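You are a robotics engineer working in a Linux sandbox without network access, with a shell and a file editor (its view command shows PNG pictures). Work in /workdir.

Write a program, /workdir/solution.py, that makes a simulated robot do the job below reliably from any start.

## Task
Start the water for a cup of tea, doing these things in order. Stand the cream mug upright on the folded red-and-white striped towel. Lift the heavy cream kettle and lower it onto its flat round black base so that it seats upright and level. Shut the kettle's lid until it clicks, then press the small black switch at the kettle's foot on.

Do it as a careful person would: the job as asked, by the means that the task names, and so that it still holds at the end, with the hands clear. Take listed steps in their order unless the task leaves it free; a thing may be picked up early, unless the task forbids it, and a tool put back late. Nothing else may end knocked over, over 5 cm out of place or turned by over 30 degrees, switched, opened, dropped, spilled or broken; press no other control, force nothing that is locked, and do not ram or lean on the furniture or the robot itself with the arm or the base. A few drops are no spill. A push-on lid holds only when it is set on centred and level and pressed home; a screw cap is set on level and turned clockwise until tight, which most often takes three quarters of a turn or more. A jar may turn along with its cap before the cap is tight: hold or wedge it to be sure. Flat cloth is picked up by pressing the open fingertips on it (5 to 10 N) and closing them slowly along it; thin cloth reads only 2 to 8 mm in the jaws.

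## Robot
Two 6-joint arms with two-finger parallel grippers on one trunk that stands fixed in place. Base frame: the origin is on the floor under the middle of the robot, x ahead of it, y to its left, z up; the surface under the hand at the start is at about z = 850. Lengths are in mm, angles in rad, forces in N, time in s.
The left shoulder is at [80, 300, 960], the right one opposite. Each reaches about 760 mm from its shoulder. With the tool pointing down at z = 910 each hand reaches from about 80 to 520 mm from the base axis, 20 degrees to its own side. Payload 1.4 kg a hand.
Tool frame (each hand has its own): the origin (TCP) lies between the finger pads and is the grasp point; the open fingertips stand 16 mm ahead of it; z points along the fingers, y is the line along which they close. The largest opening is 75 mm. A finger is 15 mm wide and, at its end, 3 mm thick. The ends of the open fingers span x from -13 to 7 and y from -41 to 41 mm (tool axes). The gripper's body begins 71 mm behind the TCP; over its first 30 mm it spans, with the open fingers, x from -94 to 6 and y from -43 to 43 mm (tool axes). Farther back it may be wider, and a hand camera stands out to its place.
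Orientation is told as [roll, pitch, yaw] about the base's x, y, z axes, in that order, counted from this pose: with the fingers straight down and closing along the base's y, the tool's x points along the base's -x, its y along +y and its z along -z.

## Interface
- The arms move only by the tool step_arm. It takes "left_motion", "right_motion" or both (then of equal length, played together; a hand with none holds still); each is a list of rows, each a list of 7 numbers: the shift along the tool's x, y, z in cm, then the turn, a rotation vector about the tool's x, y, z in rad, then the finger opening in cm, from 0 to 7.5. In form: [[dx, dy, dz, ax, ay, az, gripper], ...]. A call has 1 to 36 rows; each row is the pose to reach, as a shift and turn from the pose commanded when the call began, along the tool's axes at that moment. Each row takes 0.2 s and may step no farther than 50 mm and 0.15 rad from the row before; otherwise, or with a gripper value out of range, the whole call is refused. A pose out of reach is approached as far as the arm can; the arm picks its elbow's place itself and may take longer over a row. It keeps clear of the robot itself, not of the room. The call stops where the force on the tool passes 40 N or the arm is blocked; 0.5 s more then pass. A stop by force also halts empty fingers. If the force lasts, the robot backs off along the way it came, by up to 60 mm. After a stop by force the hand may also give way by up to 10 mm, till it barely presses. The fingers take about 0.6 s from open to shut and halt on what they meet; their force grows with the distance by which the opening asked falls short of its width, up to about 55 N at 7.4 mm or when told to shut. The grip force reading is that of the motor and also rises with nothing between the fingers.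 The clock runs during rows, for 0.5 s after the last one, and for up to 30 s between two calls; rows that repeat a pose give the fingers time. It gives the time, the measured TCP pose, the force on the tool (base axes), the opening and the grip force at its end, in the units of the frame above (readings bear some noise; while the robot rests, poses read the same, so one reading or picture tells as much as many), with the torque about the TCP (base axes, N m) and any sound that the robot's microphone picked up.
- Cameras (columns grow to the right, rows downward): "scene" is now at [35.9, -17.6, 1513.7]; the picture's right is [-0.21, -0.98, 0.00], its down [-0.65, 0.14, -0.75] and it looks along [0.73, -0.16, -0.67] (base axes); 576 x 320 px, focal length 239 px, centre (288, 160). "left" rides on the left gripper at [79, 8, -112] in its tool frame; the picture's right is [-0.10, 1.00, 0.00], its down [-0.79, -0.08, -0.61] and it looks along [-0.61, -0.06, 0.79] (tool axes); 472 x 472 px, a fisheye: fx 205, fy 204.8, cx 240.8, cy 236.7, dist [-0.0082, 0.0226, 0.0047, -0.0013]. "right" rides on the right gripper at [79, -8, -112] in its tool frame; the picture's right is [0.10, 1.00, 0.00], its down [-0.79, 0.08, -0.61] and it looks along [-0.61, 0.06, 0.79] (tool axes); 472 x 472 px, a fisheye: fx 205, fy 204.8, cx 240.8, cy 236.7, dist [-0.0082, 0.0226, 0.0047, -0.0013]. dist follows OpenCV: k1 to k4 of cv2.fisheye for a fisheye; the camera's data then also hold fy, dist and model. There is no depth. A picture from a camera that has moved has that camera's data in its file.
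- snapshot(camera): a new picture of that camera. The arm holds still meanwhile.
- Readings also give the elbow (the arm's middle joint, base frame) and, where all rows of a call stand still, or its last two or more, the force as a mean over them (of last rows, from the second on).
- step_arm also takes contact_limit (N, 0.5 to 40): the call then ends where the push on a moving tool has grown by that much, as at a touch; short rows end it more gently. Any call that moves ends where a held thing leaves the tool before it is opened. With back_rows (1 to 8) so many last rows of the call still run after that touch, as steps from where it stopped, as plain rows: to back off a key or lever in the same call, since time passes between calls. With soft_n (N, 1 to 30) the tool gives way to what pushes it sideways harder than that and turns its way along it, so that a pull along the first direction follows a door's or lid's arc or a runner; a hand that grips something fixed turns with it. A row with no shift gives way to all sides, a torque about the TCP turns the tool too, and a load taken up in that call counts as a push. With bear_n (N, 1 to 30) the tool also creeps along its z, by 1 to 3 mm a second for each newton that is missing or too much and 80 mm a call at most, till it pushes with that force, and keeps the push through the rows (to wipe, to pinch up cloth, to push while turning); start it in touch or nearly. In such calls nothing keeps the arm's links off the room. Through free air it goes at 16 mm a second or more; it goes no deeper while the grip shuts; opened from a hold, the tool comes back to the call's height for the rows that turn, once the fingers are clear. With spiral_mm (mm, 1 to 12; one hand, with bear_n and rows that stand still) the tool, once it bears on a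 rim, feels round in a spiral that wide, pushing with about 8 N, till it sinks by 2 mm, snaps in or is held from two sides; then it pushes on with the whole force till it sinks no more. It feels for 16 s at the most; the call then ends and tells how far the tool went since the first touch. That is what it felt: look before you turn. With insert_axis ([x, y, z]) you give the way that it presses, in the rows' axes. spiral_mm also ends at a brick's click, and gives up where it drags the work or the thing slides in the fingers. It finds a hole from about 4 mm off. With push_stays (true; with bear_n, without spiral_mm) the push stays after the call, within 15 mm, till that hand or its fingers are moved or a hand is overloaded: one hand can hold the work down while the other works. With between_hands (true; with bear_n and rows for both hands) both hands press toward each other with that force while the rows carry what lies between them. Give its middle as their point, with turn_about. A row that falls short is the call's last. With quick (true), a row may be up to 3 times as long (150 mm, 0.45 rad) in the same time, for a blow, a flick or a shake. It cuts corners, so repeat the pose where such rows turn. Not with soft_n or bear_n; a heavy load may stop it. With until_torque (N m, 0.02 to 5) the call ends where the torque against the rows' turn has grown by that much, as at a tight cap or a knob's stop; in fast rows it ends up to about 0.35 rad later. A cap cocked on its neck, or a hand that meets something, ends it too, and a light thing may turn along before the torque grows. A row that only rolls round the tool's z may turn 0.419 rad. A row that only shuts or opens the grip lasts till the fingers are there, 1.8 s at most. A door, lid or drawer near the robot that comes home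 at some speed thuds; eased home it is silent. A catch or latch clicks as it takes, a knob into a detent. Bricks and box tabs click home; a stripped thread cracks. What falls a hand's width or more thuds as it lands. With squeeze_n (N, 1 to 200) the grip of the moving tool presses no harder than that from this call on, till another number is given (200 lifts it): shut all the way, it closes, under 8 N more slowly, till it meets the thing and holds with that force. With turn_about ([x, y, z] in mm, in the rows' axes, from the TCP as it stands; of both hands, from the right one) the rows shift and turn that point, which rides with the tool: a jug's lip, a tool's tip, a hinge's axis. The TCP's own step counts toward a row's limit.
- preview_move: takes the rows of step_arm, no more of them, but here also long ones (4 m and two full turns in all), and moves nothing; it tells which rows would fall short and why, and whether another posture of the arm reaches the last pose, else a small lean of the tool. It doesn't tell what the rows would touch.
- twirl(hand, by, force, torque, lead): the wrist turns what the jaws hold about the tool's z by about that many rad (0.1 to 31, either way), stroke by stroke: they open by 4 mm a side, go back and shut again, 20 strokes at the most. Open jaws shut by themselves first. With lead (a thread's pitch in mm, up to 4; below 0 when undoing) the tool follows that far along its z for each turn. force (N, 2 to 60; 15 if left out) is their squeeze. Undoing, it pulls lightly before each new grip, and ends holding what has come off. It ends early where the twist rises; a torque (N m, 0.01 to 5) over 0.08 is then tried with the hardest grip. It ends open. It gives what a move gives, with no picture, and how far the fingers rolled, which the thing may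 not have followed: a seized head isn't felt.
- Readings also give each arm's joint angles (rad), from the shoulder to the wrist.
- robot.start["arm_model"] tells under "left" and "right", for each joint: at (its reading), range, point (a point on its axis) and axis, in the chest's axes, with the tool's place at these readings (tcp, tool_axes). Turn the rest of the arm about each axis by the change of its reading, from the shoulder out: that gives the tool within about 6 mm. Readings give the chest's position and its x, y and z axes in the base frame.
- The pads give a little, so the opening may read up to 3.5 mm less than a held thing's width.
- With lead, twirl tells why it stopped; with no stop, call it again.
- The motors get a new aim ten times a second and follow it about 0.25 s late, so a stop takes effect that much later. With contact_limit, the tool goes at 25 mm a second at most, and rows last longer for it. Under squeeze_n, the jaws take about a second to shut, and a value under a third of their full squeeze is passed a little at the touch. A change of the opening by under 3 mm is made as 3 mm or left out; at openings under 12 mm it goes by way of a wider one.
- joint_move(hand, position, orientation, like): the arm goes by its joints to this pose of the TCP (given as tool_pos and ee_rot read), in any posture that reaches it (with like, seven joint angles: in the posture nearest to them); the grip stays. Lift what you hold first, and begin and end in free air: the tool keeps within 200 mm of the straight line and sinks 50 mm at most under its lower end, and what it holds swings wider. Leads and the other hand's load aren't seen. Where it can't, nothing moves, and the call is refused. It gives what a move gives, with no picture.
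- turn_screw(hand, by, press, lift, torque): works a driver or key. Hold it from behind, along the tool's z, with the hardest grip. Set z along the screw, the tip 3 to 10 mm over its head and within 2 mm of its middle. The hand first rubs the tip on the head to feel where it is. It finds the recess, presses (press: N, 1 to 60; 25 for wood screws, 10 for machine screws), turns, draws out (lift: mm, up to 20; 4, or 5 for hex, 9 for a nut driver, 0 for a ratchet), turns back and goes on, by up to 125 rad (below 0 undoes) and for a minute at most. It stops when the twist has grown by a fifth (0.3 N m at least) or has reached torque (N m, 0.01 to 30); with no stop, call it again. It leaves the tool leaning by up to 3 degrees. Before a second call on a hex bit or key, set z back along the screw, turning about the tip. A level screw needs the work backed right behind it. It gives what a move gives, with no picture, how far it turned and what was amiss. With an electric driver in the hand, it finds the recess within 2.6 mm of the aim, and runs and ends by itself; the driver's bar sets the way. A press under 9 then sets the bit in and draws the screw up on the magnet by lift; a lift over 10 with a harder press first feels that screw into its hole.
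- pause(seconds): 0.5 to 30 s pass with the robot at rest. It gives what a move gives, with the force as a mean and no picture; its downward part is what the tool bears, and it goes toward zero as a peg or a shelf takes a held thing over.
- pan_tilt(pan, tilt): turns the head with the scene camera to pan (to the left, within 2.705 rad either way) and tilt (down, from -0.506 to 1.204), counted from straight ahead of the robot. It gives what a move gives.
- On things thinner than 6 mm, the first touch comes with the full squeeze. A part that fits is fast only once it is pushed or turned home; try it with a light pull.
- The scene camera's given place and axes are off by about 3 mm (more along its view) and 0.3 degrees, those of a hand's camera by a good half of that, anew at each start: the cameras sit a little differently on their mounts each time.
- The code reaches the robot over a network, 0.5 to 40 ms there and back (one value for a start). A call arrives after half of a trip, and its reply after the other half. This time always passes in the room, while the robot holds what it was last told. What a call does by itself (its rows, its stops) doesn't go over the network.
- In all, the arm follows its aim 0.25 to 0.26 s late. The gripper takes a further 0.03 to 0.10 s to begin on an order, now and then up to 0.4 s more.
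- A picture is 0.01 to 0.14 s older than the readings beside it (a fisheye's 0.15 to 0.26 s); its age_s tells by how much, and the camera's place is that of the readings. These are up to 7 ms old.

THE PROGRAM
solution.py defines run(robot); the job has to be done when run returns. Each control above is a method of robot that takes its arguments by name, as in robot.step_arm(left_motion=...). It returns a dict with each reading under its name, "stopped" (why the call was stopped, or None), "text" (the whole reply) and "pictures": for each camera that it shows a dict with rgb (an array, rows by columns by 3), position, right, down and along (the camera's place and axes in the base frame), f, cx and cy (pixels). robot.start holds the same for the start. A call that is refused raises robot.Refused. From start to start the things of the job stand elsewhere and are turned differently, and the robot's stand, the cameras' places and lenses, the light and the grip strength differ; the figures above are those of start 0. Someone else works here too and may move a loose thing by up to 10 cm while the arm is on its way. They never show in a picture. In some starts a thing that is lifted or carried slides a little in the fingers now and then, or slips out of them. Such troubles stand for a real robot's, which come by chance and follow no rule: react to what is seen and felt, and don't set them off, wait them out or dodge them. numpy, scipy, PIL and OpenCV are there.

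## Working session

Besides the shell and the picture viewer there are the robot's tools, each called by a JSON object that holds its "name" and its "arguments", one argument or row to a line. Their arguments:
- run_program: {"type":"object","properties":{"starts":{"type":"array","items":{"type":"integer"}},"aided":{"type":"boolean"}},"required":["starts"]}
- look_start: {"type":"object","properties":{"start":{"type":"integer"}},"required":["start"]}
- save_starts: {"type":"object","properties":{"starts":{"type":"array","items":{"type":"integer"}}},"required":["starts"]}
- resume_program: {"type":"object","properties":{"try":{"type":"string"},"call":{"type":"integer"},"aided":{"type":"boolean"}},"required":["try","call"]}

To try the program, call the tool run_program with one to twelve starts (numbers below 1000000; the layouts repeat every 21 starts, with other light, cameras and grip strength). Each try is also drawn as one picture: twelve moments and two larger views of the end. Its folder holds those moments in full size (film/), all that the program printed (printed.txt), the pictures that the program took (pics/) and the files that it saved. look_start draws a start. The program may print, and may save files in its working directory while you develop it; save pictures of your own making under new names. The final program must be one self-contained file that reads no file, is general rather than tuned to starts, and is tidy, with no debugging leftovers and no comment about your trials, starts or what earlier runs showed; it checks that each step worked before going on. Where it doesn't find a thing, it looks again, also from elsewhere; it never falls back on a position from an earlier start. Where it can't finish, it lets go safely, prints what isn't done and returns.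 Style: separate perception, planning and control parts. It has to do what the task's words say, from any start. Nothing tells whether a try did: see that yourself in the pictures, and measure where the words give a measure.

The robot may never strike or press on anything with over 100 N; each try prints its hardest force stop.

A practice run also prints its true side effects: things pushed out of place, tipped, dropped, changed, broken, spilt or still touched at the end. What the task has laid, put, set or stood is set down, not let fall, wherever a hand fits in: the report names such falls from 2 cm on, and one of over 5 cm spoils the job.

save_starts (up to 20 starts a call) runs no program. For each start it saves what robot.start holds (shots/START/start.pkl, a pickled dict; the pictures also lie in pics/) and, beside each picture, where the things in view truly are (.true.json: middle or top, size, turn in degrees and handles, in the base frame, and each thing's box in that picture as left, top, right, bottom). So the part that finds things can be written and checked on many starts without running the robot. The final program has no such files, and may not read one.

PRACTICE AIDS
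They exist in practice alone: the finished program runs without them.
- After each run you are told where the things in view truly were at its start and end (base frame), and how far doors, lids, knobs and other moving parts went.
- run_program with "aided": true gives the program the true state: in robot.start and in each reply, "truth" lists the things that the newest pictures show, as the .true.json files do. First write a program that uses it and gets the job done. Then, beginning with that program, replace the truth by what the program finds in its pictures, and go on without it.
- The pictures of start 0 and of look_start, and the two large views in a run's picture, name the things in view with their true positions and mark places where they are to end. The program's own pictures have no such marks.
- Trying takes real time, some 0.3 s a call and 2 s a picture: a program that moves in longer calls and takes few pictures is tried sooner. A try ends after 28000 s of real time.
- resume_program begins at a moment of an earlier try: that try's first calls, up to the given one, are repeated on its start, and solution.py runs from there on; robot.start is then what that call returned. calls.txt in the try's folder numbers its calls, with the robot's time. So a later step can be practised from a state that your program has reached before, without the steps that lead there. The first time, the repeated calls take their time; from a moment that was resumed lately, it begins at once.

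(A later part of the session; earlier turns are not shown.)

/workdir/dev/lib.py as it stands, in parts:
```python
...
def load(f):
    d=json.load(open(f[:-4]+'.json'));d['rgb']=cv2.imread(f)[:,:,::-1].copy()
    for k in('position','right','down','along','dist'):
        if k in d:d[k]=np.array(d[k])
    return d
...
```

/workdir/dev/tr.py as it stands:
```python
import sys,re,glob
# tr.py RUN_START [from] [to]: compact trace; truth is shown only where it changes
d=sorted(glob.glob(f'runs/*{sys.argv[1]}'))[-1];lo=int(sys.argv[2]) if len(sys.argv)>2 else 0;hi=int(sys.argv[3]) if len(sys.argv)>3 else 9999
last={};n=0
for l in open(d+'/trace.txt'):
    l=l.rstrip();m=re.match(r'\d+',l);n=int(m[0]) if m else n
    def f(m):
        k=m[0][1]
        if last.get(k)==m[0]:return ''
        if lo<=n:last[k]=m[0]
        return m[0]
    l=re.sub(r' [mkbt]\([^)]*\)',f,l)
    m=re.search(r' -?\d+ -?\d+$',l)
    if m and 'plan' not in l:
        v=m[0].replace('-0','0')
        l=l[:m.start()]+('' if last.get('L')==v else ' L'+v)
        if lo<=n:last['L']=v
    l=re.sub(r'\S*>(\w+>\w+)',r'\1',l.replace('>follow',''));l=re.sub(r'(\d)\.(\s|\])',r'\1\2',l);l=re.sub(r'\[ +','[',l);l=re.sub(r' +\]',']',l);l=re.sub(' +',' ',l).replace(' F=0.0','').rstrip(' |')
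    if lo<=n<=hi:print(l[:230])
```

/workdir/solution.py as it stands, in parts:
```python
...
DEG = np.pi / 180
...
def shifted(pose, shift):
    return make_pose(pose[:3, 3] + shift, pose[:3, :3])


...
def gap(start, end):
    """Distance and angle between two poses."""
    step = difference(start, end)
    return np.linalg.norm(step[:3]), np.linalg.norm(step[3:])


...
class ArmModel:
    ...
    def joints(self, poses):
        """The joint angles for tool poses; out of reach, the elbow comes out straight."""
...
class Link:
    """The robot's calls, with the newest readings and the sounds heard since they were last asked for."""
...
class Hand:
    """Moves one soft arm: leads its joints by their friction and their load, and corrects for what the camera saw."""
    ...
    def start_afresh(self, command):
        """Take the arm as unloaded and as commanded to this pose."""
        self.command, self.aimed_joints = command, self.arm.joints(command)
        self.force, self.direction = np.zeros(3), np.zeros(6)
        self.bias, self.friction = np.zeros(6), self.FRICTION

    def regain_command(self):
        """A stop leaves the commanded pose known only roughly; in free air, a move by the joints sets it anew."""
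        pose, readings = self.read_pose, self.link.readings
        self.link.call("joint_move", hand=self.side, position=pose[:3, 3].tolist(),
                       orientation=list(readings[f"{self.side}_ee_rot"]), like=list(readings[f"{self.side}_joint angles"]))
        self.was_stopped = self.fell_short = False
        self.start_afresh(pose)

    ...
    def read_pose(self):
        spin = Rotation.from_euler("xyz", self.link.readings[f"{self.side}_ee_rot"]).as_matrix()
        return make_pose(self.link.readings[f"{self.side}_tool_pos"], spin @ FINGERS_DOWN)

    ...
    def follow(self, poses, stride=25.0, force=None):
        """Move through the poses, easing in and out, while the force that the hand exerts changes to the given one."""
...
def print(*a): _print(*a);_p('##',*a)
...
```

{"name": "run_program", "arguments": {
  "starts": [1,2,5,8,9,10],
  "aided": true
}}

```text
start 1: the program ran to its end; ended at 261 s after 155 calls; force stops 0; side effects: none; picture: runs/026_start1/film.png
truly, at the start (base frame, mm): mug middle [511.0, -68.0, 897.0], turned -176.0 degrees; folded tea towel middle [528.0, 422.0, 858.0], turned -87.0 degrees; kettle middle [648.0, 189.0, 948.0], turned -163.0 degrees; kettle base top [712.0, -53.0, 867.0], turned 3.0 degrees; kettle lid middle [627.0, 182.0, 1106.0], turned to 81.9 degrees (shut 0.0, open 82.0); kettle switch middle [596.0, 274.0, 872.0], turned to -0.0 degrees (shut 0.0, open 14.0); tasting counter fifth bay top drawer middle [562.0, 238.0, 706.0], slid to -0.0 (shut 0.0, open 336.0); wooden spoon middle [536.0, -494.0, 858.0], turned -87.0 degrees; tasting bowl middle [471.0, 665.0, 878.0], turned 3.0 degrees; rice cooker heat dial middle [773.0, 340.0, 902.0], turned to 210.0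 degrees (shut 210.0, open 0.0); kettle base middle [712.0, -53.0, 861.0], turned -87.0 degrees; tasting counter fifth bay middle drawer middle [555.0, 237.0, 501.0], slid to 0.0 (shut 0.0, open 336.0); tasting counter sixth door middle [460.0, -362.0, 461.0], turned to 0.0 degrees (shut 0.0, open 92.0)
truly, at the end (base frame, mm): mug middle [508.0, 397.0, 914.0], turned -133.0 degrees; folded tea towel middle [528.0, 422.0, 858.0], turned -87.0 degrees; kettle middle [687.0, -68.0, 964.0], turned -150.0 degrees; kettle lid middle [711.0, -55.0, 1065.0], turned to -0.0 degrees (shut 0.0, open 82.0); kettle switch middle [618.0, 2.0, 879.0], turned to 14.0 degrees (shut 0.0, open 14.0); tasting bowl middle [471.0, 665.0, 878.0], turned 3.0 degrees; wooden spoon middle [536.0, -494.0, 858.0], turned -87.0 degrees; tasting bowl middle [463.0, 805.0, 878.0], turned 3.0 degrees
truly, parts that move: kettle lid turns from 0 (shut) to 82 (open) degrees: 81.9 at the start, -0 to 82 on the way, -0 at the end; kettle switch turns from 0 (shut) to 14 (open) degrees: -0 at the start, -0 to 14 on the way, 14 at the end; tasting counter fifth bay top drawer slides from 0 (shut) to 336 (open) mm: -0 at the start, -0 to -0 on the way, -0 at the end; rice cooker heat dial turns from 210 (shut) to 0 (open) degrees: 210 at the start, 210 to 210 on the way, 210 at the end; tasting counter fifth bay middle drawer slides from 0 (shut) to 336 (open) mm: 0 at the start, 0 to 0 on the way, 0 at the end; tasting counter sixth door turns from 0 (shut) to 92 (open) degrees: 0 at the start, 0 to 0 on the way, 0 at the end; blender speed dial turns from 0 (shut) to 120 (open) degrees: 0 at the start, 0 to 0 on the way, 0 at the end; food steamer heat dial turns from 210 (shut) to 0 (open) degrees: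 210 at the start, 210 to 210 on the way, 210 at the end
Done: the mug stands on the towel; the kettle sits on its base; the lid is shut; the switch is on.
cpu 19s

start 2: the program ran to its end; ended at 481 s after 223 calls; force stops 0; side effects: none; picture: runs/026_start2/film.png
truly, at the start (base frame, mm): mug middle [470.0, -107.0, 897.0], turned 81.0 degrees; folded tea towel middle [527.0, 173.0, 858.0], turned -34.0 degrees; kettle middle [723.0, -54.0, 948.0], turned -94.0 degrees; kettle base top [625.0, -341.0, 867.0], turned -7.0 degrees; kettle lid middle [722.0, -76.0, 1106.0], turned to 81.9 degrees (shut 0.0, open 82.0); kettle switch middle [625.0, -71.0, 872.0], turned to -0.0 degrees (shut 0.0, open 14.0); tasting bowl middle [475.0, 480.0, 878.0], turned -3.0 degrees; kettle base middle [625.0, -341.0, 861.0], turned -97.0 degrees; wooden spoon middle [477.0, -541.0, 858.0], turned -93.0 degrees; tasting counter fifth bay top drawer middle [581.0, 184.0, 706.0], slid to -0.0 (shut 0.0, open 336.0); tasting bowl middle [482.0, 620.0, 878.0], turned -3.0 degrees; rice cooker heat dial middle [801.0, 263.0, 902.0], turned to 210.0 degrees (shut 210.0, open 0.0); tasting counter sixth door middle [415.0, -402.0, 461.0], turned to 0.0 degrees (shut 0.0, open 92.0); tasting counter fifth bay middle drawer middle [573.0, 184.0, 501.0], slid to 0.0 (shut 0.0, open 336.0); saucepan middle [830.0, -419.0, 899.0], turned -93.0 degrees; saucepan lid middle [834.0, -336.0, 965.0], turned -93.0 degrees
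truly, at the end (base frame, mm): mug middle [517.0, 179.0, 914.0], turned 117.0 degrees; folded tea towel middle [527.0, 173.0, 858.0], turned -34.0 degrees; kettle middle [711.0, -89.0, 948.0], turned -67.0 degrees; kettle base top [625.0, -341.0, 867.0], turned -7.0 degrees; kettle lid middle [720.0, -109.0, 1106.0], turned to 81.8 degrees (shut 0.0, open 82.0); kettle switch middle [632.0, -148.0, 872.0], turned to 0.0 degrees (shut 0.0, open 14.0); wooden spoon middle [477.0, -541.0, 858.0], turned -93.0 degrees; tasting bowl middle [475.0, 480.0, 878.0], turned -3.0 degrees; tasting bowl middle [482.0, 620.0, 878.0], turned -3.0 degrees; tasting bowl middle [489.0, 760.0, 878.0], turned -3.0 degrees; kettle base middle [625.0, -341.0, 861.0], turned -97.0 degrees
truly, parts that move: kettle lid turns from 0 (shut) to 82 (open) degrees: 81.9 at the start, 81.7 to 82 on the way, 81.8 at the end; kettle switch turns from 0 (shut) to 14 (open) degrees: -0 at the start, -0 to -0 on the way, 0 at the end; tasting counter fifth bay top drawer slides from 0 (shut) to 336 (open) mm: -0 at the start, -0 to -0 on the way, -0 at the end; rice cooker heat dial turns from 210 (shut) to 0 (open) degrees: 210 at the start, 210 to 210 on the way, 210 at the end; tasting counter sixth door turns from 0 (shut) to 92 (open) degrees: 0 at the start, 0 to 0 on the way, 0 at the end; tasting counter fifth bay middle drawer slides from 0 (shut) to 336 (open) mm: 0 at the start, 0 to 0 on the way, 0 at the end; blender speed dial turns from 0 (shut) to 120 (open) degrees: 0 at the start, 0 to 0 on the way, 0 at the end
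Trouble before the kettle sits on its base: the right arm was stopped: stopped in row 11 (right hand): the arm was blocked; the commanded pose is now the measured one.
Trouble before the kettle sits on its base: the right arm was stopped: stopped in row 2 (right hand): the arm was blocked; the commanded pose is now the measured one.
Trouble before the kettle sits on its base: the right arm was stopped: stopped in row 10 (right hand): the arm was blocked; the commanded pose is now the measured one.
Trouble before the kettle sits on its base: the right arm was stopped: stopped in row 10 (right hand): the arm was blocked; the commanded pose is now the measured one.
Trouble before the kettle sits on its base: the right arm was stopped: stopped in row 2 (right hand): the arm was blocked; the commanded pose is now the measured one.
Trouble before the kettle sits on its base: the right arm was stopped: stopped in row 11 (right hand): the arm was blocked; the commanded pose is now the measured one.
Trouble before the kettle sits on its base: the right arm was stopped: stopped in row 2 (right hand): the arm was blocked; the commanded pose is now the measured one.
Trouble before the kettle sits on its base: the right arm was stopped: stopped in row 2 (right hand): the arm was blocked; the commanded pose is now the measured one.
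Not done: the kettle sits on its base; the lid is shut; the switch is on.
cpu 38s

start 5: the program ran to its end; ended at 566 s after 317 calls; force stops 6, the hardest at 40 N; side effects: none; picture: runs/026_start5/film.png
truly, at the start (base frame, mm): mug middle [496.0, -100.0, 897.0], turned 78.0 degrees; folded tea towel middle [571.0, 411.0, 858.0], turned -84.0 degrees; kettle middle [626.0, 149.0, 948.0], turned -72.0 degrees; kettle base top [697.0, -123.0, 867.0], turned 0.0 degrees; kettle lid middle [633.0, 129.0, 1106.0], turned to 81.9 degrees (shut 0.0, open 82.0); kettle switch middle [542.0, 96.0, 872.0], turned to -0.0 degrees (shut 0.0, open 14.0); tasting counter fifth bay top drawer middle [562.0, 180.0, 706.0], slid to -0.0 (shut 0.0, open 336.0); wooden spoon middle [498.0, -549.0, 858.0], turned -90.0 degrees; tasting bowl middle [494.0, 606.0, 878.0], turned 0.0 degrees; kettle base middle [697.0, -123.0, 861.0], turned -90.0 degrees; rice cooker heat dial middle [778.0, 272.0, 902.0], turned to 210.0 degrees (shut 210.0, open 0.0); tasting counter fifth bay middle drawer middle [555.0, 180.0, 501.0], slid to 0.0 (shut 0.0, open 336.0); tasting counter sixth door middle [429.0, -414.0, 461.0], turned to 0.0 degrees (shut 0.0, open 92.0)
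truly, at the end (base frame, mm): mug middle [566.0, 411.0, 914.0], turned 115.0 degrees; folded tea towel middle [571.0, 411.0, 858.0], turned -84.0 degrees; kettle middle [660.0, 6.0, 948.0], turned -67.0 degrees; kettle base top [697.0, -125.0, 867.0], turned 1.0 degrees; kettle lid middle [669.0, -14.0, 1106.0], turned to 81.9 degrees (shut 0.0, open 82.0); kettle switch middle [581.0, -53.0, 872.0], turned to 0.0 degrees (shut 0.0, open 14.0); wooden spoon middle [498.0, -549.0, 858.0], turned -90.0 degrees; tasting bowl middle [494.0, 606.0, 878.0], turned 0.0 degrees; tasting bowl middle [494.0, 746.0, 878.0], turned 0.0 degrees
truly, parts that move: kettle lid turns from 0 (shut) to 82 (open) degrees: 81.9 at the start, 81.8 to 82 on the way, 81.9 at the end; kettle switch turns from 0 (shut) to 14 (open) degrees: -0 at the start, -0 to -0 on the way, 0 at the end; tasting counter fifth bay top drawer slides from 0 (shut) to 336 (open) mm: -0 at the start, -0 to -0 on the way, -0 at the end; rice cooker heat dial turns from 210 (shut) to 0 (open) degrees: 210 at the start, 210 to 210 on the way, 210 at the end; tasting counter fifth bay middle drawer slides from 0 (shut) to 336 (open) mm: 0 at the start, 0 to 0 on the way, 0 at the end; tasting counter sixth door turns from 0 (shut) to 92 (open) degrees: 0 at the start, 0 to 0 on the way, 0 at the end; food steamer heat dial turns from 210 (shut) to 0 (open) degrees: 210 at the start, 210 to 210 on the way, 210 at the end; blender speed dial turns from 0 (shut) to 120 (open) degrees: 0 at the start, 0 to 0 on the way, 0 at the end
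Trouble before the mug stands on the towel: the mug has slid in the fingers.
Trouble before the kettle sits on its base: the right arm was stopped: stopped in row 11 (right hand): the arm was blocked; the commanded pose is now the measured one.
Trouble before the kettle sits on its base: the right arm was stopped: stopped in row 2 (right hand): the arm was blocked; the commanded pose is now the measured one.
Trouble before the kettle sits on its base: the right arm was stopped: stopped in row 6 (right hand): the force on the tool passed its limit at 40 N (the readings are from after the stop); the commanded pose is now the measured one.
Trouble before the kettle sits on its base: the right arm was stopped: stopped in row 5 (right hand): the force on the tool passed its limit at 40 N (the readings are from after the stop); the commanded pose is now the measured one.
Trouble before the kettle sits on its base: the right arm was stopped: stopped in row 5 (right hand): the force on the tool passed its limit at 40 N (the readings are from after the stop); the commanded pose is now the measured one.
Trouble before the kettle sits on its base: the right arm was stopped: stopped in row 8 (right hand): the force on the tool passed its limit at 40 N (the readings are from after the stop); the commanded pose is now the measured one.
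Trouble before the kettle sits on its base: the right arm was stopped: stopped in row 9 (right hand): the force on the tool passed its limit at 40 N (the readings are from after the stop); the commanded pose is now the measured one.
Trouble before the kettle sits on its base: the right arm was stopped: stopped in row 12 (right hand): the force on the tool passed its limit at 40 N (the readings are from after the stop); the commanded pose is now the measured one.
Not done: the kettle sits on its base; the lid is shut; the switch is on.
cpu 49s

start 8: the program ran to its end; ended at 484 s after 242 calls; force stops 0; side effects: none; picture: runs/026_start8/film.png
truly, at the start (base frame, mm): mug middle [445.0, -119.0, 897.0], turned 88.0 degrees; folded tea towel middle [496.0, 279.0, 858.0], turned 155.0 degrees; kettle middle [696.0, -19.0, 948.0], turned -75.0 degrees; kettle base top [621.0, -294.0, 867.0], turned -93.0 degrees; kettle lid middle [702.0, -39.0, 1106.0], turned to 81.9 degrees (shut 0.0, open 82.0); kettle switch middle [609.0, -67.0, 872.0], turned to -0.0 degrees (shut 0.0, open 14.0); wooden spoon middle [487.0, -390.0, 858.0], turned -89.0 degrees; kettle base middle [621.0, -294.0, 861.0], turned 177.0 degrees; tasting counter fifth bay top drawer middle [534.0, 341.0, 706.0], slid to -0.0 (shut 0.0, open 336.0); tasting bowl middle [463.0, 529.0, 878.0], turned 1.0 degrees; tasting bowl middle [459.0, 669.0, 878.0], turned 1.0 degrees; rice cooker heat dial middle [748.0, 437.0, 902.0], turned to 210.0 degrees (shut 210.0, open 0.0); tasting counter fifth bay middle drawer middle [527.0, 341.0, 501.0], slid to 0.0 (shut 0.0, open 336.0); tasting counter sixth door middle [414.0, -256.0, 461.0], turned to 0.0 degrees (shut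 0.0, open 92.0)
truly, at the end (base frame, mm): mug middle [477.0, 287.0, 914.0], turned 132.0 degrees; folded tea towel middle [496.0, 279.0, 858.0], turned 155.0 degrees; kettle middle [635.0, -85.0, 948.0], turned -83.0 degrees; kettle base top [621.0, -294.0, 867.0], turned -93.0 degrees; kettle lid middle [638.0, -107.0, 1106.0], turned to 81.9 degrees (shut 0.0, open 82.0); kettle switch middle [542.0, -121.0, 872.0], turned to 0.0 degrees (shut 0.0, open 14.0); tasting bowl middle [463.0, 529.0, 878.0], turned 1.0 degrees; tasting bowl middle [459.0, 669.0, 878.0], turned 1.0 degrees; wooden spoon middle [487.0, -390.0, 858.0], turned -89.0 degrees; tasting bowl middle [456.0, 809.0, 878.0], turned 1.0 degrees
truly, parts that move: kettle lid turns from 0 (shut) to 82 (open) degrees: 81.9 at the start, 81.7 to 82 on the way, 81.9 at the end; kettle switch turns from 0 (shut) to 14 (open) degrees: -0 at the start, -0 to -0 on the way, 0 at the end; tasting counter fifth bay top drawer slides from 0 (shut) to 336 (open) mm: -0 at the start, -0 to -0 on the way, -0 at the end; rice cooker heat dial turns from 210 (shut) to 0 (open) degrees: 210 at the start, 210 to 210 on the way, 210 at the end; tasting counter fifth bay middle drawer slides from 0 (shut) to 336 (open) mm: 0 at the start, 0 to 0 on the way, 0 at the end; tasting counter sixth door turns from 0 (shut) to 92 (open) degrees: 0 at the start, 0 to 0 on the way, 0 at the end; blender speed dial turns from 0 (shut) to 120 (open) degrees: 0 at the start, 0 to 0 on the way, 0 at the end
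Trouble before the kettle sits on its base: the right arm was stopped: stopped in row 2 (right hand): the arm was blocked; the commanded pose is now the measured one.
Trouble before the kettle sits on its base: the right arm was stopped: stopped in row 2 (right hand): the arm was blocked; the commanded pose is now the measured one.
Trouble before the kettle sits on its base: the right arm was stopped: stopped in row 2 (right hand): the arm was blocked; the commanded pose is now the measured one.
Trouble before the kettle sits on its base: the right arm was stopped: stopped in row 2 (right hand): the arm was blocked; the commanded pose is now the measured one.
Trouble before the kettle sits on its base: the right arm was stopped: stopped in row 2 (right hand): the arm was blocked; the commanded pose is now the measured one.
Trouble before the kettle sits on its base: the right arm was stopped: stopped in row 2 (right hand): the arm was blocked; the commanded pose is now the measured one.
Trouble before the kettle sits on its base: the right arm was stopped: stopped in row 2 (right hand): the arm was blocked; the commanded pose is now the measured one.
Not done: the kettle sits on its base; the lid is shut; the switch is on.
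cpu 40s

start 9: the program ran to its end; ended at 600 s after 340 calls; force stops 3, the hardest at 40 N; side effects: none; picture: runs/026_start9/film.png
truly, at the start (base frame, mm): mug middle [492.0, -174.0, 897.0], turned 164.0 degrees; folded tea towel middle [512.0, 369.0, 858.0], turned 133.0 degrees; kettle middle [649.0, 88.0, 948.0], turned -94.0 degrees; kettle base top [674.0, -132.0, 867.0], turned 0.0 degrees; kettle lid middle [648.0, 66.0, 1106.0], turned to 81.9 degrees (shut 0.0, open 82.0); kettle switch middle [551.0, 71.0, 872.0], turned to -0.0 degrees (shut 0.0, open 14.0); tasting counter fifth bay top drawer middle [540.0, 181.0, 706.0], slid to -0.0 (shut 0.0, open 336.0); wooden spoon middle [474.0, -548.0, 858.0], turned -90.0 degrees; tasting bowl middle [474.0, 598.0, 878.0], turned 0.0 degrees; kettle base middle [674.0, -132.0, 861.0], turned -90.0 degrees; rice cooker heat dial middle [757.0, 272.0, 902.0], turned to 210.0 degrees (shut 210.0, open 0.0); tasting counter fifth bay middle drawer middle [533.0, 181.0, 501.0], slid to 0.0 (shut 0.0, open 336.0); tasting counter sixth door middle [405.0, -412.0, 461.0], turned to 0.0 degrees (shut 0.0, open 92.0); tasting bowl middle [474.0, 738.0, 878.0], turned 0.0 degrees
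truly, at the end (base frame, mm): mug middle [493.0, 359.0, 914.0], turned -149.0 degrees; folded tea towel middle [512.0, 369.0, 858.0], turned 133.0 degrees; kettle middle [674.0, -163.0, 964.0], turned -90.0 degrees; kettle lid middle [674.0, -135.0, 1065.0], turned to -0.0 degrees (shut 0.0, open 82.0); kettle switch middle [578.0, -186.0, 879.0], turned to 14.0 degrees (shut 0.0, open 14.0); wooden spoon middle [474.0, -548.0, 858.0], turned -90.0 degrees; tasting bowl middle [474.0, 598.0, 878.0], turned 0.0 degrees; tasting bowl middle [474.0, 738.0, 878.0], turned 0.0 degrees
truly, parts that move: kettle lid turns from 0 (shut) to 82 (open) degrees: 81.9 at the start, -0 to 82 on the way, -0 at the end; kettle switch turns from 0 (shut) to 14 (open) degrees: -0 at the start, -0 to 14 on the way, 14 at the end; tasting counter fifth bay top drawer slides from 0 (shut) to 336 (open) mm: -0 at the start, -0 to -0 on the way, -0 at the end; rice cooker heat dial turns from 210 (shut) to 0 (open) degrees: 210 at the start, 210 to 210 on the way, 210 at the end; tasting counter fifth bay middle drawer slides from 0 (shut) to 336 (open) mm: 0 at the start, 0 to 0 on the way, 0 at the end; tasting counter sixth door turns from 0 (shut) to 92 (open) degrees: 0 at the start, 0 to 0 on the way, 0 at the end; blender speed dial turns from 0 (shut) to 120 (open) degrees: 0 at the start, 0 to 0 on the way, 0 at the end
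Trouble before the mug stands on the towel: the mug has slid in the fingers.
Trouble before the kettle sits on its base: the right arm was stopped: stopped in row 5 (right hand): the force on the tool passed its limit at 40 N (the readings are from after the stop); the commanded pose is now the measured one.
Trouble before the kettle sits on its base: the right arm was stopped: stopped in row 4 (right hand): the force on the tool passed its limit at 40 N (the readings are from after the stop); the commanded pose is now the measured one.
Trouble before the kettle sits on its base: the right arm was stopped: stopped in row 5 (right hand): the force on the tool passed its limit at 40 N (the readings are from after the stop); the commanded pose is now the measured one.
Trouble before the kettle sits on its base: the right arm was stopped: stopped in row 11 (right hand): the arm was blocked; the commanded pose is now the measured one.
Done: the mug stands on the towel; the kettle sits on its base; the lid is shut; the switch is on.
cpu 49s

start 10: the program ran to its end; ended at 303 s after 183 calls; force stops 0; side effects: none; picture: runs/026_start10/film.png
truly, at the start (base frame, mm): mug middle [577.0, -208.0, 897.0], turned -82.0 degrees; folded tea towel middle [569.0, 328.0, 858.0], turned 73.0 degrees; kettle middle [714.0, 43.0, 948.0], turned -161.0 degrees; kettle base top [785.0, -155.0, 867.0], turned 6.0 degrees; kettle lid middle [694.0, 35.0, 1106.0], turned to 81.9 degrees (shut 0.0, open 82.0); kettle switch middle [660.0, 126.0, 872.0], turned to -0.0 degrees (shut 0.0, open 14.0); tasting bowl middle [515.0, 552.0, 878.0], turned 6.0 degrees; tasting counter fifth bay top drawer middle [617.0, 189.0, 706.0], slid to -0.0 (shut 0.0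, open 336.0); wooden spoon middle [623.0, -543.0, 858.0], turned -84.0 degrees; tasting bowl middle [501.0, 691.0, 878.0], turned 6.0 degrees; kettle base middle [785.0, -155.0, 861.0], turned -84.0 degrees; rice cooker heat dial middle [824.0, 301.0, 902.0], turned to 210.0 degrees (shut 210.0, open 0.0)
truly, at the end (base frame, mm): mug middle [575.0, 302.0, 914.0], turned -49.0 degrees; folded tea towel middle [569.0, 328.0, 858.0], turned 73.0 degrees; kettle middle [777.0, -187.0, 964.0], turned -105.0 degrees; kettle base top [785.0, -155.0, 867.0], turned 6.0 degrees; kettle lid middle [785.0, -160.0, 1065.0], turned to -0.0 degrees (shut 0.0, open 82.0); kettle switch middle [679.0, -186.0, 879.0], turned to 14.0 degrees (shut 0.0, open 14.0); tasting bowl middle [515.0, 552.0, 878.0], turned 6.0 degrees; tasting bowl middle [501.0, 691.0, 878.0], turned 6.0 degrees; wooden spoon middle [623.0, -543.0, 858.0], turned -84.0 degrees; tasting bowl middle [487.0, 830.0, 878.0], turned 6.0 degrees
truly, parts that move: kettle lid turns from 0 (shut) to 82 (open) degrees: 81.9 at the start, -0 to 82 on the way, -0 at the end; kettle switch turns from 0 (shut) to 14 (open) degrees: -0 at the start, -0 to 14 on the way, 14 at the end; tasting counter fifth bay top drawer slides from 0 (shut) to 336 (open) mm: -0 at the start, -0 to -0 on the way, -0 at the end; rice cooker heat dial turns from 210 (shut) to 0 (open) degrees: 210 at the start, 210 to 210 on the way, 210 at the end; blender speed dial turns from 0 (shut) to 120 (open) degrees: 0 at the start, 0 to 0 on the way, 0 at the end
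Done: the mug stands on the towel; the kettle sits on its base; the lid is shut; the switch is on.
cpu 21s
```

```bash
cd /workdir && for s in 2 8 5 9; do echo "== $s"; python3 dev/tr.py _start$s | grep -E "plan kettle|stopped in|lag " | grep -v '##' | sed -E 's/stopped in row ([0-9]+).*(blocked; the comm|force on the tool pass)/STOP\1/; s/ off=/ /' | cut -c1-150 | head -9; done
```

```text
== 2
 plan kettle right lift tilt 70 phi -78 goal [630 -338 867] -120
59 104s r11 seat_kettle>lift p=[730 -144 942] [-3.7 -1.9 -20.5][-1.7 2.6 0.3] F=14.0 w=21.6 stopped in row 11 (right hand): the arm was blocked; the c
 lag 234.0 36 [-0.2 -9 -5.7 -19.4 2.6 -9] q [15 57 53 4 -8 4] F [-10.2, -3.3, -3.5] [-0.16, -0.65, -0.06]
 plan kettle right lift tilt 70 phi -88 goal [630 -339 867] -105
82 155s r2 bring>settle p=[732 -153 942] [-5.3 -2.6 -19.3][-2.1 3.1 0.1] F=13.8 w=21.9 STOP2 k(722,-35,849 y-88 t3)
 lag 231.0 36 [0 -10.3 -3.6 -19.5 2.5 -8.7] q [15 59 50 7 -11 2] F [-8.9, -3.3, -3.8] [-0.23, -0.61, 0.03]
 plan kettle right lift tilt 76 phi -88 goal [630 -339 867] -105
104 206s r10 seat_kettle>lift p=[746 -154 942] [-4.4 0.3 -24.6][-2.3 3.2 0.3] F=14.0 w=21.4 stopped in row 10 (right hand): the arm was blocked; the c
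 lag 238.0 36 [-0.5 -9.4 -5 -19.5 3 -10.6] q [13 58 56 -5 -4 5] F [-9.0, -2.5, -2.8] [-0.09, -0.6, 0.21]
== 8
 plan kettle right lift tilt 70 phi -88 goal [623 -290 867] -105
64 106s r2 bring>settle p=[724 -105 940] [-2.9 -0.8 -19.1][-0.4 1.2 0.1] F=14.1 w=22.1 STOP2 k(684,8,849 y-73 t1)
 lag 233.0 33 [0.2 -9.5 -6.5 -15.7 3.2 -8.5] q [16 54 60 -5 1 4] F [14.0, 4.2, -8.0] [-0.53, -0.86, -0.22]
 plan kettle right lift tilt 76 phi -88 goal [623 -290 867] -105
91 161s r2 bring>settle p=[738 -100 949] [-3.5 -0.7 -23.2][-2.2 2.5 0.2] F=13.5 w=20.6 STOP2 k(680,8,849 y-70 t3)
 lag 233.0 32 [-0.4 -9.8 -5.9 -16 3.2 -9.4] q [15 56 59 -9 8 7] F [-11.4, -4.0, -4.0] [-0.08, -0.84, -0.01]
 plan kettle right lift tilt 70 phi -100 goal [624 -290 867] -90
115 212s r2 bring>settle p=[725 -106 938] [-6.9 -2.4 -22.7][-2.3 3.4 0.5] F=13.7 w=23.0 STOP2 k(679,5,850 y-66 t1)
 lag 228.0 33 [-0.2 -9.3 -5.6 -16.9 2.8 -8.5] q [16 56 54 3 -1 4] F [-11.8, -3.5, -4.5] [-0.04, -0.72, 0.11]
== 5
 plan kettle right lift tilt 76 phi -78 goal [695 -123 867] -90
95 158s r11 seat_kettle>lift p=[665 67 945] [-2.9 -3.5 -24.7][-2.9 2.6 -0.3] F=14.0 w=20.8 stopped in row 11 (right hand): the arm was blocked; the co
 lag 248.0 37 [-0.1 -9.2 -5.9 -20.8 2.1 -9.4] q [33 54 62 -12 -3 2] F [-10.6, -7.9, -2.7] [0.16, -0.55, 0.13]
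 plan kettle right lift tilt 70 phi -88 goal [695 -124 867] -90
120 210s r2 bring>settle p=[661 55 941] [-2.5 -4.6 -16.7][-0.8 1.3 -0.5] F=13.6 w=21.8 STOP2 k(610,169,850 y-70 t2)
 lag 238.0 35 [0.1 -8.5 -8.2 -16.1 2.5 -7.9] q [34 54 60 -5 -10 -2] F [7.4, 5.3, -10.5] [-0.59, -0.77, -0.19]
 plan kettle right lift tilt 70 phi -88 goal [695 -124 867] -90
147 262s r10 seat_kettle>carry p=[668 41 925] [-4.4 35 -29.2][-2 2.2 2.7] F=13.7 w=22.1 STOP6ed k(614,152,850 y-68 t0)
 lag 236.0 36 [-2.9 -13.7 2 -21.8 2.3 -9.5] q [32 53 62 -7 -10 -1] F [-7.5, -5.6, -2.2] [0.3, -0.56, 0.14]
== 9
 plan kettle right slide tilt 70 phi -70 goal [606 123 850] -68
 plan kettle right lift tilt 70 phi -78 goal [678 -131 867] -90
145 239s r5 bring>settle p=[686 -9 928] [6.7 -2.3 -27.9][-2.1 2.9 0.5] F=13.8 w=21.6 STOP5ed k(660,111,849 y-84 t1)
 lag 244.0 39 [0.7 -12.2 -0.6 -23.1 0.6 -9.8] q [27 53 62 -5 -11 1] F [-10.1, -6.0, -3.3] [0.04, -0.56, 0.06]
 plan kettle right lift tilt 70 phi -78 goal [678 -131 867] -90
172 292s r4 bring>settle p=[700 -9 928] [4.9 1.5 -27.6][-2 2.7 1.4] F=13.7 w=21.4 STOP4ed k(663,108,849 y-78 t1)
 lag 238.0 36 [0.4 -12.3 0.2 -22.5 0.9 -9.7] q [25 56 57 -4 -2 4] F [-8.7, -5.1, -3.0] [0.21, -0.6, 0.1]
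 plan kettle right lift tilt 70 phi -88 goal [678 -131 867] -90
199 344s r11 seat_kettle>carry p=[712 -15 929] [5 44.5 -36.7][-1.5 1.8 3.4] F=13.7 w=22.1 STOP5ed k(663,98,850 y-72 t1)
```

```bash
cd /workdir && cat > dev/x_res.py <<'E'
import pickle
np.set_printoptions(suppress=True,precision=1,linewidth=200)
def hand_at(robot,s,side):
    now=dict(robot.start);link=Link(robot);link.readings=pickle.load(open(f'/workdir/shots/{s}/start.pkl','rb'))
    h=Hand(link,side);link.readings.update(now);h.start_afresh(h.read_pose);h.opening=0.0 if h.width<30 else min(h.width,75);return h
def lag(h,tag=''):
    c=h.command;r=h.link.readings;d,a=gap(c,h.read_pose)
    print(tag,f'F{h.force[2]:.1f} lag {d:.0f} {a/DEG:.0f}',np.degrees(h.arm.joints(c)-h.arm.joints(h.read_pose)),'z',round(h.read_pose[2,3]),np.round(r[h.side+'_contact_force']))
E
cat > dev/x_block.py <<'E'
def run(robot):
    h=hand_at(robot,2,'right');p=h.pose;h.point=np.array([-5.,113,5])
    try:
        h.follow([p],force=11*Z);lag(h)
        for f in np.arange(12,17,.4):
            h.follow([p],force=f*Z);lag(h)
    except Trouble as t: print(t)
E
cat src/[0-5]*.py dev/x_res.py dev/x_block.py > solution.py; python3 dev/tr.py _start2 55 59 | cut -c1-150
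```

```text
55 align right True err [-4.5 6.8 5.8][2.5 -1.6 0.1] kettle(731,-19,850 y-94 t0.0) k57/67 | m(526,162,867 y117 t0) k(728,-24,850 y-92 t0) b(625,-341) 
56 97s r6 take_hold>set_opening p=[734 -142 935] off=[-0.2 -0.5 3.4][-2.4 -0.4 1] w=21.6 k(728,-24,850 y-91 t0)
57 inhand kettle(731,-19,850 y-94 t0.3) slid [0.3 -0.4 -0.3][0.3 0 0] k44/60
58 100s r13 seat_kettle>lift p=[736 -137 942] off=[1.4 4.7 6.6][0.4 -1.1 0.7] F=11.2 w=21.6
59 104s r11 seat_kettle>lift p=[730 -144 942] off=[-3.7 -1.9 -20.5][-1.7 2.6 0.3] F=14.0 w=21.6 stopped in row 11 (right hand): the arm was blocked; t
 lag 234.0 36 [-0.2 -9 -5.7 -19.4 2.6 -9] q [15 57 53 4 -8 4] F [-10.2, -3.3, -3.5] [-0.16, -0.65, -0.06]
## Trouble before the kettle sits on its base: the right arm was stopped: stopped in row 11 (right hand): the arm was blocked; the commanded pose is n
```

{"name": "resume_program", "arguments": {
  "try": "026_start2",
  "call": 56
}}

```text
start 2: the program ran to its end; ended at 113 s after 14 calls; force stops 0; side effects: kettle is still touched; picture: runs/027_start2/film.png
truly, at the start (base frame, mm): mug middle [470.0, -107.0, 897.0], turned 81.0 degrees; folded tea towel middle [527.0, 173.0, 858.0], turned -34.0 degrees; kettle middle [723.0, -54.0, 948.0], turned -94.0 degrees; kettle base top [625.0, -341.0, 867.0], turned -7.0 degrees; kettle lid middle [722.0, -76.0, 1106.0], turned to 81.9 degrees (shut 0.0, open 82.0); kettle switch middle [625.0, -71.0, 872.0], turned to -0.0 degrees (shut 0.0, open 14.0); tasting bowl middle [475.0, 480.0, 878.0], turned -3.0 degrees; kettle base middle [625.0, -341.0, 861.0], turned -97.0 degrees; wooden spoon middle [477.0, -541.0, 858.0], turned -93.0 degrees; tasting counter fifth bay top drawer middle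 [581.0, 184.0, 706.0], slid to -0.0 (shut 0.0, open 336.0); tasting bowl middle [482.0, 620.0, 878.0], turned -3.0 degrees; rice cooker heat dial middle [801.0, 263.0, 902.0], turned to 210.0 degrees (shut 210.0, open 0.0); tasting counter sixth door middle [415.0, -402.0, 461.0], turned to 0.0 degrees (shut 0.0, open 92.0); tasting counter fifth bay middle drawer middle [573.0, 184.0, 501.0], slid to 0.0 (shut 0.0, open 336.0); saucepan middle [830.0, -419.0, 899.0], turned -93.0 degrees; saucepan lid middle [834.0, -336.0, 965.0], turned -93.0 degrees
truly, at the end (base frame, mm): mug middle [517.0, 179.0, 914.0], turned 117.0 degrees; folded tea towel middle [527.0, 173.0, 858.0], turned -34.0 degrees; kettle middle [733.0, -60.0, 954.0], turned -93.0 degrees; kettle base top [625.0, -341.0, 867.0], turned -7.0 degrees; kettle lid middle [731.0, -91.0, 1111.0], turned to 81.9 degrees (shut 0.0, open 82.0); kettle switch middle [636.0, -75.0, 877.0], turned to 0.0 degrees (shut 0.0, open 14.0); blender speed dial middle [851.0, -140.0, 935.0], turned to 0.0 degrees (shut 0.0, open 120.0); blender middle [944.0, -144.0, 925.0], turned -93.0 degrees; saucepan lid middle [834.0, -336.0, 965.0], turned -93.0 degrees; kettle base middle [625.0, -341.0, 861.0], turned -97.0 degrees; saucepan middle [830.0, -419.0, 899.0], turned -93.0 degrees; blender jug middle [943.0, -169.0, 1103.0], turned -93.0 degrees; tasting bowl middle [475.0, 480.0, 878.0], turned -3.0 degrees; blender lid middle [944.0, -144.0, 1212.0], turned -93.0 degrees; tasting bowl middle [482.0, 620.0, 878.0], turned -3.0 degrees; rice cooker heat dial middle [801.0, 263.0, 902.0], turned to 210.0 degrees (shut 210.0, open 0.0)
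truly, parts that move: kettle lid turns from 0 (shut) to 82 (open) degrees: 81.9 at the start, 81.8 to 82 on the way, 81.9 at the end; kettle switch turns from 0 (shut) to 14 (open) degrees: -0 at the start, -0 to -0 on the way, 0 at the end; tasting counter fifth bay top drawer slides from 0 (shut) to 336 (open) mm: -0 at the start, -0 to -0 on the way, -0 at the end; rice cooker heat dial turns from 210 (shut) to 0 (open) degrees: 210 at the start, 210 to 210 on the way, 210 at the end; tasting counter sixth door turns from 0 (shut) to 92 (open) degrees: 0 at the start, 0 to 0 on the way, 0 at the end; tasting counter fifth bay middle drawer slides from 0 (shut) to 336 (open) mm: 0 at the start, 0 to 0 on the way, 0 at the end; blender speed dial turns from 0 (shut) to 120 (open) degrees: 0 at the start, 0 to 0 on the way, 0 at the end
 F11.0 lag 150 24 [  0.1  -5.4  -3.3 -13.8   1.9  -5.1] z 934 [ -9.  -2. -12.]
 F12.0 lag 156 24 [  0.3  -5.8  -3.5 -13.9   1.8  -5. ] z 934 [ 5.  2. -8.]
 F12.4 lag 166 26 [  0.4  -5.4  -4.9 -14.4   1.9  -5.1] z 934 [ -2.   0. -10.]
 F12.8 lag 171 27 [  0.3  -5.7  -4.7 -15.2   2.   -5.4] z 934 [-10.  -2. -12.]
 F13.2 lag 165 26 [  0.3  -5.8  -3.8 -15.4   2.1  -5.5] z 934 [ -4.  -1. -10.]
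 F13.6 lag 170 27 [  0.4  -5.9  -4.  -15.8   2.2  -5.6] z 934 [10.  4. -9.]
 F14.0 lag 176 28 [  0.4  -6.1  -4.2 -16.2   2.4  -5.7] z 934 [  4.   2. -10.]
 F14.4 lag 193 30 [  0.4  -6.4  -5.3 -17.    2.5  -5.9] z 935 [  2.   0. -13.]
 F14.8 lag 188 30 [  0.4  -6.6  -4.2 -17.5   3.   -6.1] z 934 [  1.   0. -12.]
 F15.2 lag 193 30 [  0.5  -6.7  -4.5 -17.8   3.   -6.2] z 934 [  1.   1. -13.]
 F15.6 lag 199 31 [  0.5  -7.   -4.3 -18.6   2.7  -5.9] z 934 [ -2.   0. -12.]
 F16.0 lag 204 32 [  0.5  -7.1  -4.7 -18.9   2.8  -6.2] z 935 [ -2.   1. -12.]
 F16.4 lag 208 32 [  0.6  -7.2  -4.9 -19.    3.   -6.1] z 937 [ 14.   4. -12.]
 F16.8 lag 213 33 [  0.6  -7.5  -5.  -19.    3.4  -6.1] z 938 [ -3.  -0. -13.]
```

```bash
cd /workdir && cat > dev/x_block.py <<'E'
def run(robot):
    h=hand_at(robot,2,'right');h.regain_command();p=h.pose
    for pt,fs in (((0.,0,0),-np.r_[13,np.arange(14.5,24,.5)]),((-5.,113,5),np.r_[12,np.arange(13,17,.4)])):
        h.point=np.array(pt);L=[]
        try:
            for f in fs:
                h.follow([p],force=f*Z);L.append((round(gap(h.command,h.read_pose)[0]),round(h.read_pose[2,3])))
        except Trouble as t: print(str(t)[26:90]);print(f,L)
        h.regain_command()
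E
cat src/[0-5]*.py dev/x_res.py dev/x_block.py > solution.py
```

```text
(no output)
```

{"name": "resume_program", "arguments": {
  "try": "026_start2",
  "call": 56
}}

```text
start 2: the program ran to its end; ended at 131 s after 30 calls; force stops 0; side effects: kettle is still touched; picture: runs/028_start2/film.png
truly, at the start (base frame, mm): mug middle [470.0, -107.0, 897.0], turned 81.0 degrees; folded tea towel middle [527.0, 173.0, 858.0], turned -34.0 degrees; kettle middle [723.0, -54.0, 948.0], turned -94.0 degrees; kettle base top [625.0, -341.0, 867.0], turned -7.0 degrees; kettle lid middle [722.0, -76.0, 1106.0], turned to 81.9 degrees (shut 0.0, open 82.0); kettle switch middle [625.0, -71.0, 872.0], turned to -0.0 degrees (shut 0.0, open 14.0); tasting bowl middle [475.0, 480.0, 878.0], turned -3.0 degrees; kettle base middle [625.0, -341.0, 861.0], turned -97.0 degrees; wooden spoon middle [477.0, -541.0, 858.0], turned -93.0 degrees; tasting counter fifth bay top drawer middle [581.0, 184.0, 706.0], slid to -0.0 (shut 0.0, open 336.0); tasting bowl middle [482.0, 620.0, 878.0], turned -3.0 degrees; rice cooker heat dial middle [801.0, 263.0, 902.0], turned to 210.0 degrees (shut 210.0, open 0.0); tasting counter sixth door middle [415.0, -402.0, 461.0], turned to 0.0 degrees (shut 0.0, open 92.0); tasting counter fifth bay middle drawer middle [573.0, 184.0, 501.0], slid to 0.0 (shut 0.0, open 336.0); saucepan middle [830.0, -419.0, 899.0], turned -93.0 degrees; saucepan lid middle [834.0, -336.0, 965.0], turned -93.0 degrees
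truly, at the end (base frame, mm): mug middle [517.0, 179.0, 914.0], turned 117.0 degrees; folded tea towel middle [527.0, 173.0, 858.0], turned -34.0 degrees; kettle middle [725.0, -56.0, 948.0], turned -91.0 degrees; kettle base top [625.0, -341.0, 867.0], turned -7.0 degrees; kettle lid middle [726.0, -78.0, 1106.0], turned to 81.8 degrees (shut 0.0, open 82.0); kettle switch middle [629.0, -79.0, 872.0], turned to 0.0 degrees (shut 0.0, open 14.0); blender speed dial middle [851.0, -140.0, 935.0], turned to 0.0 degrees (shut 0.0, open 120.0); blender middle [944.0, -144.0, 925.0], turned -93.0 degrees; saucepan lid middle [834.0, -336.0, 965.0], turned -93.0 degrees; kettle base middle [625.0, -341.0, 861.0], turned -97.0 degrees; saucepan middle [830.0, -419.0, 899.0], turned -93.0 degrees; blender jug middle [943.0, -169.0, 1103.0], turned -93.0 degrees; tasting bowl middle [475.0, 480.0, 878.0], turned -3.0 degrees; blender lid middle [944.0, -144.0, 1212.0], turned -93.0 degrees; tasting bowl middle [482.0, 620.0, 878.0], turned -3.0 degrees; rice cooker heat dial middle [801.0, 263.0, 902.0], turned to 210.0 degrees (shut 210.0, open 0.0)
truly, parts that move: kettle lid turns from 0 (shut) to 82 (open) degrees: 81.9 at the start, 81.8 to 82 on the way, 81.8 at the end; kettle switch turns from 0 (shut) to 14 (open) degrees: -0 at the start, -0 to -0 on the way, 0 at the end; tasting counter fifth bay top drawer slides from 0 (shut) to 336 (open) mm: -0 at the start, -0 to -0 on the way, -0 at the end; rice cooker heat dial turns from 210 (shut) to 0 (open) degrees: 210 at the start, 210 to 210 on the way, 210 at the end; tasting counter sixth door turns from 0 (shut) to 92 (open) degrees: 0 at the start, 0 to 0 on the way, 0 at the end; tasting counter fifth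 bay middle drawer slides from 0 (shut) to 336 (open) mm: 0 at the start, 0 to 0 on the way, 0 at the end; blender speed dial turns from 0 (shut) to 120 (open) degrees: 0 at the start, 0 to 0 on the way, 0 at the end
 stopped in row 2 (right hand): the arm was blocked; the command
-21.5 [(153, 923), (159, 922), (165, 922), (171, 922), (177, 922), (182, 921), (188, 921), (201, 918), (199, 920), (204, 920), (207, 918), (213, 918), (218, 917), (223, 916), (229, 916)]
```

```bash
cd /workdir && cat > dev/x_block.py <<'E'
def run(robot):
    h=hand_at(robot,2,'right');h.regain_command();p=h.pose;h.point=np.array((-5.,113,5))
    try:
        for f in np.r_[12,np.arange(13.5,18,.6)]:
            h.follow([p],force=f*Z);lag(h,str([t['foot_top_z'][0] for t in h.link.readings['truth'] if t['name']=='kettle']))
        for k in range(4):
            p=shifted(p,(10+8*k)*Z);h.follow([p],8);lag(h,'up')
    except Trouble as t: print(str(t)[26:90])
E
cat src/[0-5]*.py dev/x_res.py dev/x_block.py > solution.py
```

```text
(no output)
```

{"name": "resume_program", "arguments": {
  "try": "026_start2",
  "call": 56,
  "aided": true
}}

```text
start 2: the program ran to its end; ended at 111 s after 11 calls; force stops 0; side effects: kettle is still touched; picture: runs/029_start2/film.png
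truly, at the start (base frame, mm): mug middle [470.0, -107.0, 897.0], turned 81.0 degrees; folded tea towel middle [527.0, 173.0, 858.0], turned -34.0 degrees; kettle middle [723.0, -54.0, 948.0], turned -94.0 degrees; kettle base top [625.0, -341.0, 867.0], turned -7.0 degrees; kettle lid middle [722.0, -76.0, 1106.0], turned to 81.9 degrees (shut 0.0, open 82.0); kettle switch middle [625.0, -71.0, 872.0], turned to -0.0 degrees (shut 0.0, open 14.0); tasting bowl middle [475.0, 480.0, 878.0], turned -3.0 degrees; kettle base middle [625.0, -341.0, 861.0], turned -97.0 degrees; wooden spoon middle [477.0, -541.0, 858.0], turned -93.0 degrees; tasting counter fifth bay top drawer middle [581.0, 184.0, 706.0], slid to -0.0 (shut 0.0, open 336.0); tasting bowl middle [482.0, 620.0, 878.0], turned -3.0 degrees; rice cooker heat dial middle [801.0, 263.0, 902.0], turned to 210.0 degrees (shut 210.0, open 0.0); tasting counter sixth door middle [415.0, -402.0, 461.0], turned to 0.0 degrees (shut 0.0, open 92.0); tasting counter fifth bay middle drawer middle [573.0, 184.0, 501.0], slid to 0.0 (shut 0.0, open 336.0); saucepan middle [830.0, -419.0, 899.0], turned -93.0 degrees; saucepan lid middle [834.0, -336.0, 965.0], turned -93.0 degrees
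truly, at the end (base frame, mm): mug middle [517.0, 179.0, 914.0], turned 117.0 degrees; folded tea towel middle [527.0, 173.0, 858.0], turned -34.0 degrees; kettle middle [724.0, -58.0, 950.0], turned -90.0 degrees; kettle base top [625.0, -341.0, 867.0], turned -7.0 degrees; kettle lid middle [727.0, -78.0, 1108.0], turned to 81.9 degrees (shut 0.0, open 82.0); kettle switch middle [626.0, -82.0, 876.0], turned to 0.0 degrees (shut 0.0, open 14.0); blender speed dial middle [851.0, -140.0, 935.0], turned to 0.0 degrees (shut 0.0, open 120.0); blender middle [944.0, -144.0, 925.0], turned -93.0 degrees; saucepan lid middle [834.0, -336.0, 965.0], turned -93.0 degrees; kettle base middle [625.0, -341.0, 861.0], turned -97.0 degrees; saucepan middle [830.0, -419.0, 899.0], turned -93.0 degrees; blender jug middle [943.0, -169.0, 1103.0], turned -93.0 degrees; tasting bowl middle [475.0, 480.0, 878.0], turned -3.0 degrees; blender lid middle [944.0, -144.0, 1212.0], turned -93.0 degrees; tasting bowl middle [482.0, 620.0, 878.0], turned -3.0 degrees; rice cooker heat dial middle [801.0, 263.0, 902.0], turned to 210.0 degrees (shut 210.0, open 0.0)
truly, parts that move: kettle lid turns from 0 (shut) to 82 (open) degrees: 81.9 at the start, 81.9 to 82 on the way, 81.9 at the end; kettle switch turns from 0 (shut) to 14 (open) degrees: -0 at the start, -0 to -0 on the way, 0 at the end; tasting counter fifth bay top drawer slides from 0 (shut) to 336 (open) mm: -0 at the start, -0 to -0 on the way, -0 at the end; rice cooker heat dial turns from 210 (shut) to 0 (open) degrees: 210 at the start, 210 to 210 on the way, 210 at the end; tasting counter sixth door turns from 0 (shut) to 92 (open) degrees: 0 at the start, 0 to 0 on the way, 0 at the end; tasting counter fifth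 bay middle drawer slides from 0 (shut) to 336 (open) mm: 0 at the start, 0 to 0 on the way, 0 at the end; blender speed dial turns from 0 (shut) to 120 (open) degrees: 0 at the start, 0 to 0 on the way, 0 at the end
[850.0] F12.0 lag 168 26 [ -0.1  -6.6  -3.3 -14.8   1.8  -6.5] z 936 [ -2.  -1. -13.]
[850.0] F13.5 lag 168 27 [ -0.2  -6.   -3.9 -15.2   1.8  -7.2] z 935 [ -7.  -2. -11.]
[850.0] F14.1 lag 188 30 [ -0.2  -6.2  -5.5 -16.    1.9  -7.5] z 936 [ -5.  -0. -14.]
[850.0] F14.7 lag 196 31 [ -0.2  -6.7  -5.4 -17.    2.1  -7.8] z 936 [-16.  -4. -16.]
[850.0] F15.3 lag 192 31 [ -0.2  -6.8  -4.4 -17.6   2.2  -8. ] z 936 [  3.   1. -13.]
[850.0] F15.9 lag 201 32 [ -0.2  -7.1  -4.7 -18.3   2.4  -8.1] z 936 [ -5.   0. -15.]
[851.0] F16.5 lag 207 33 [ -0.1  -7.3  -5.  -18.5   2.3  -8.3] z 939 [  5.   2. -13.]
[858.0] F17.1 lag 218 34 [ -0.2  -7.7  -5.5 -18.8   2.5  -8.3] z 948 [ 12.   3. -14.]
[858.0] F17.7 lag 216 34 [ -0.3  -7.9  -4.8 -18.8   2.6  -8.4] z 947 [ -3.  -2. -14.]
 stopped in row 3 (right hand): the arm was blocked; the command
```

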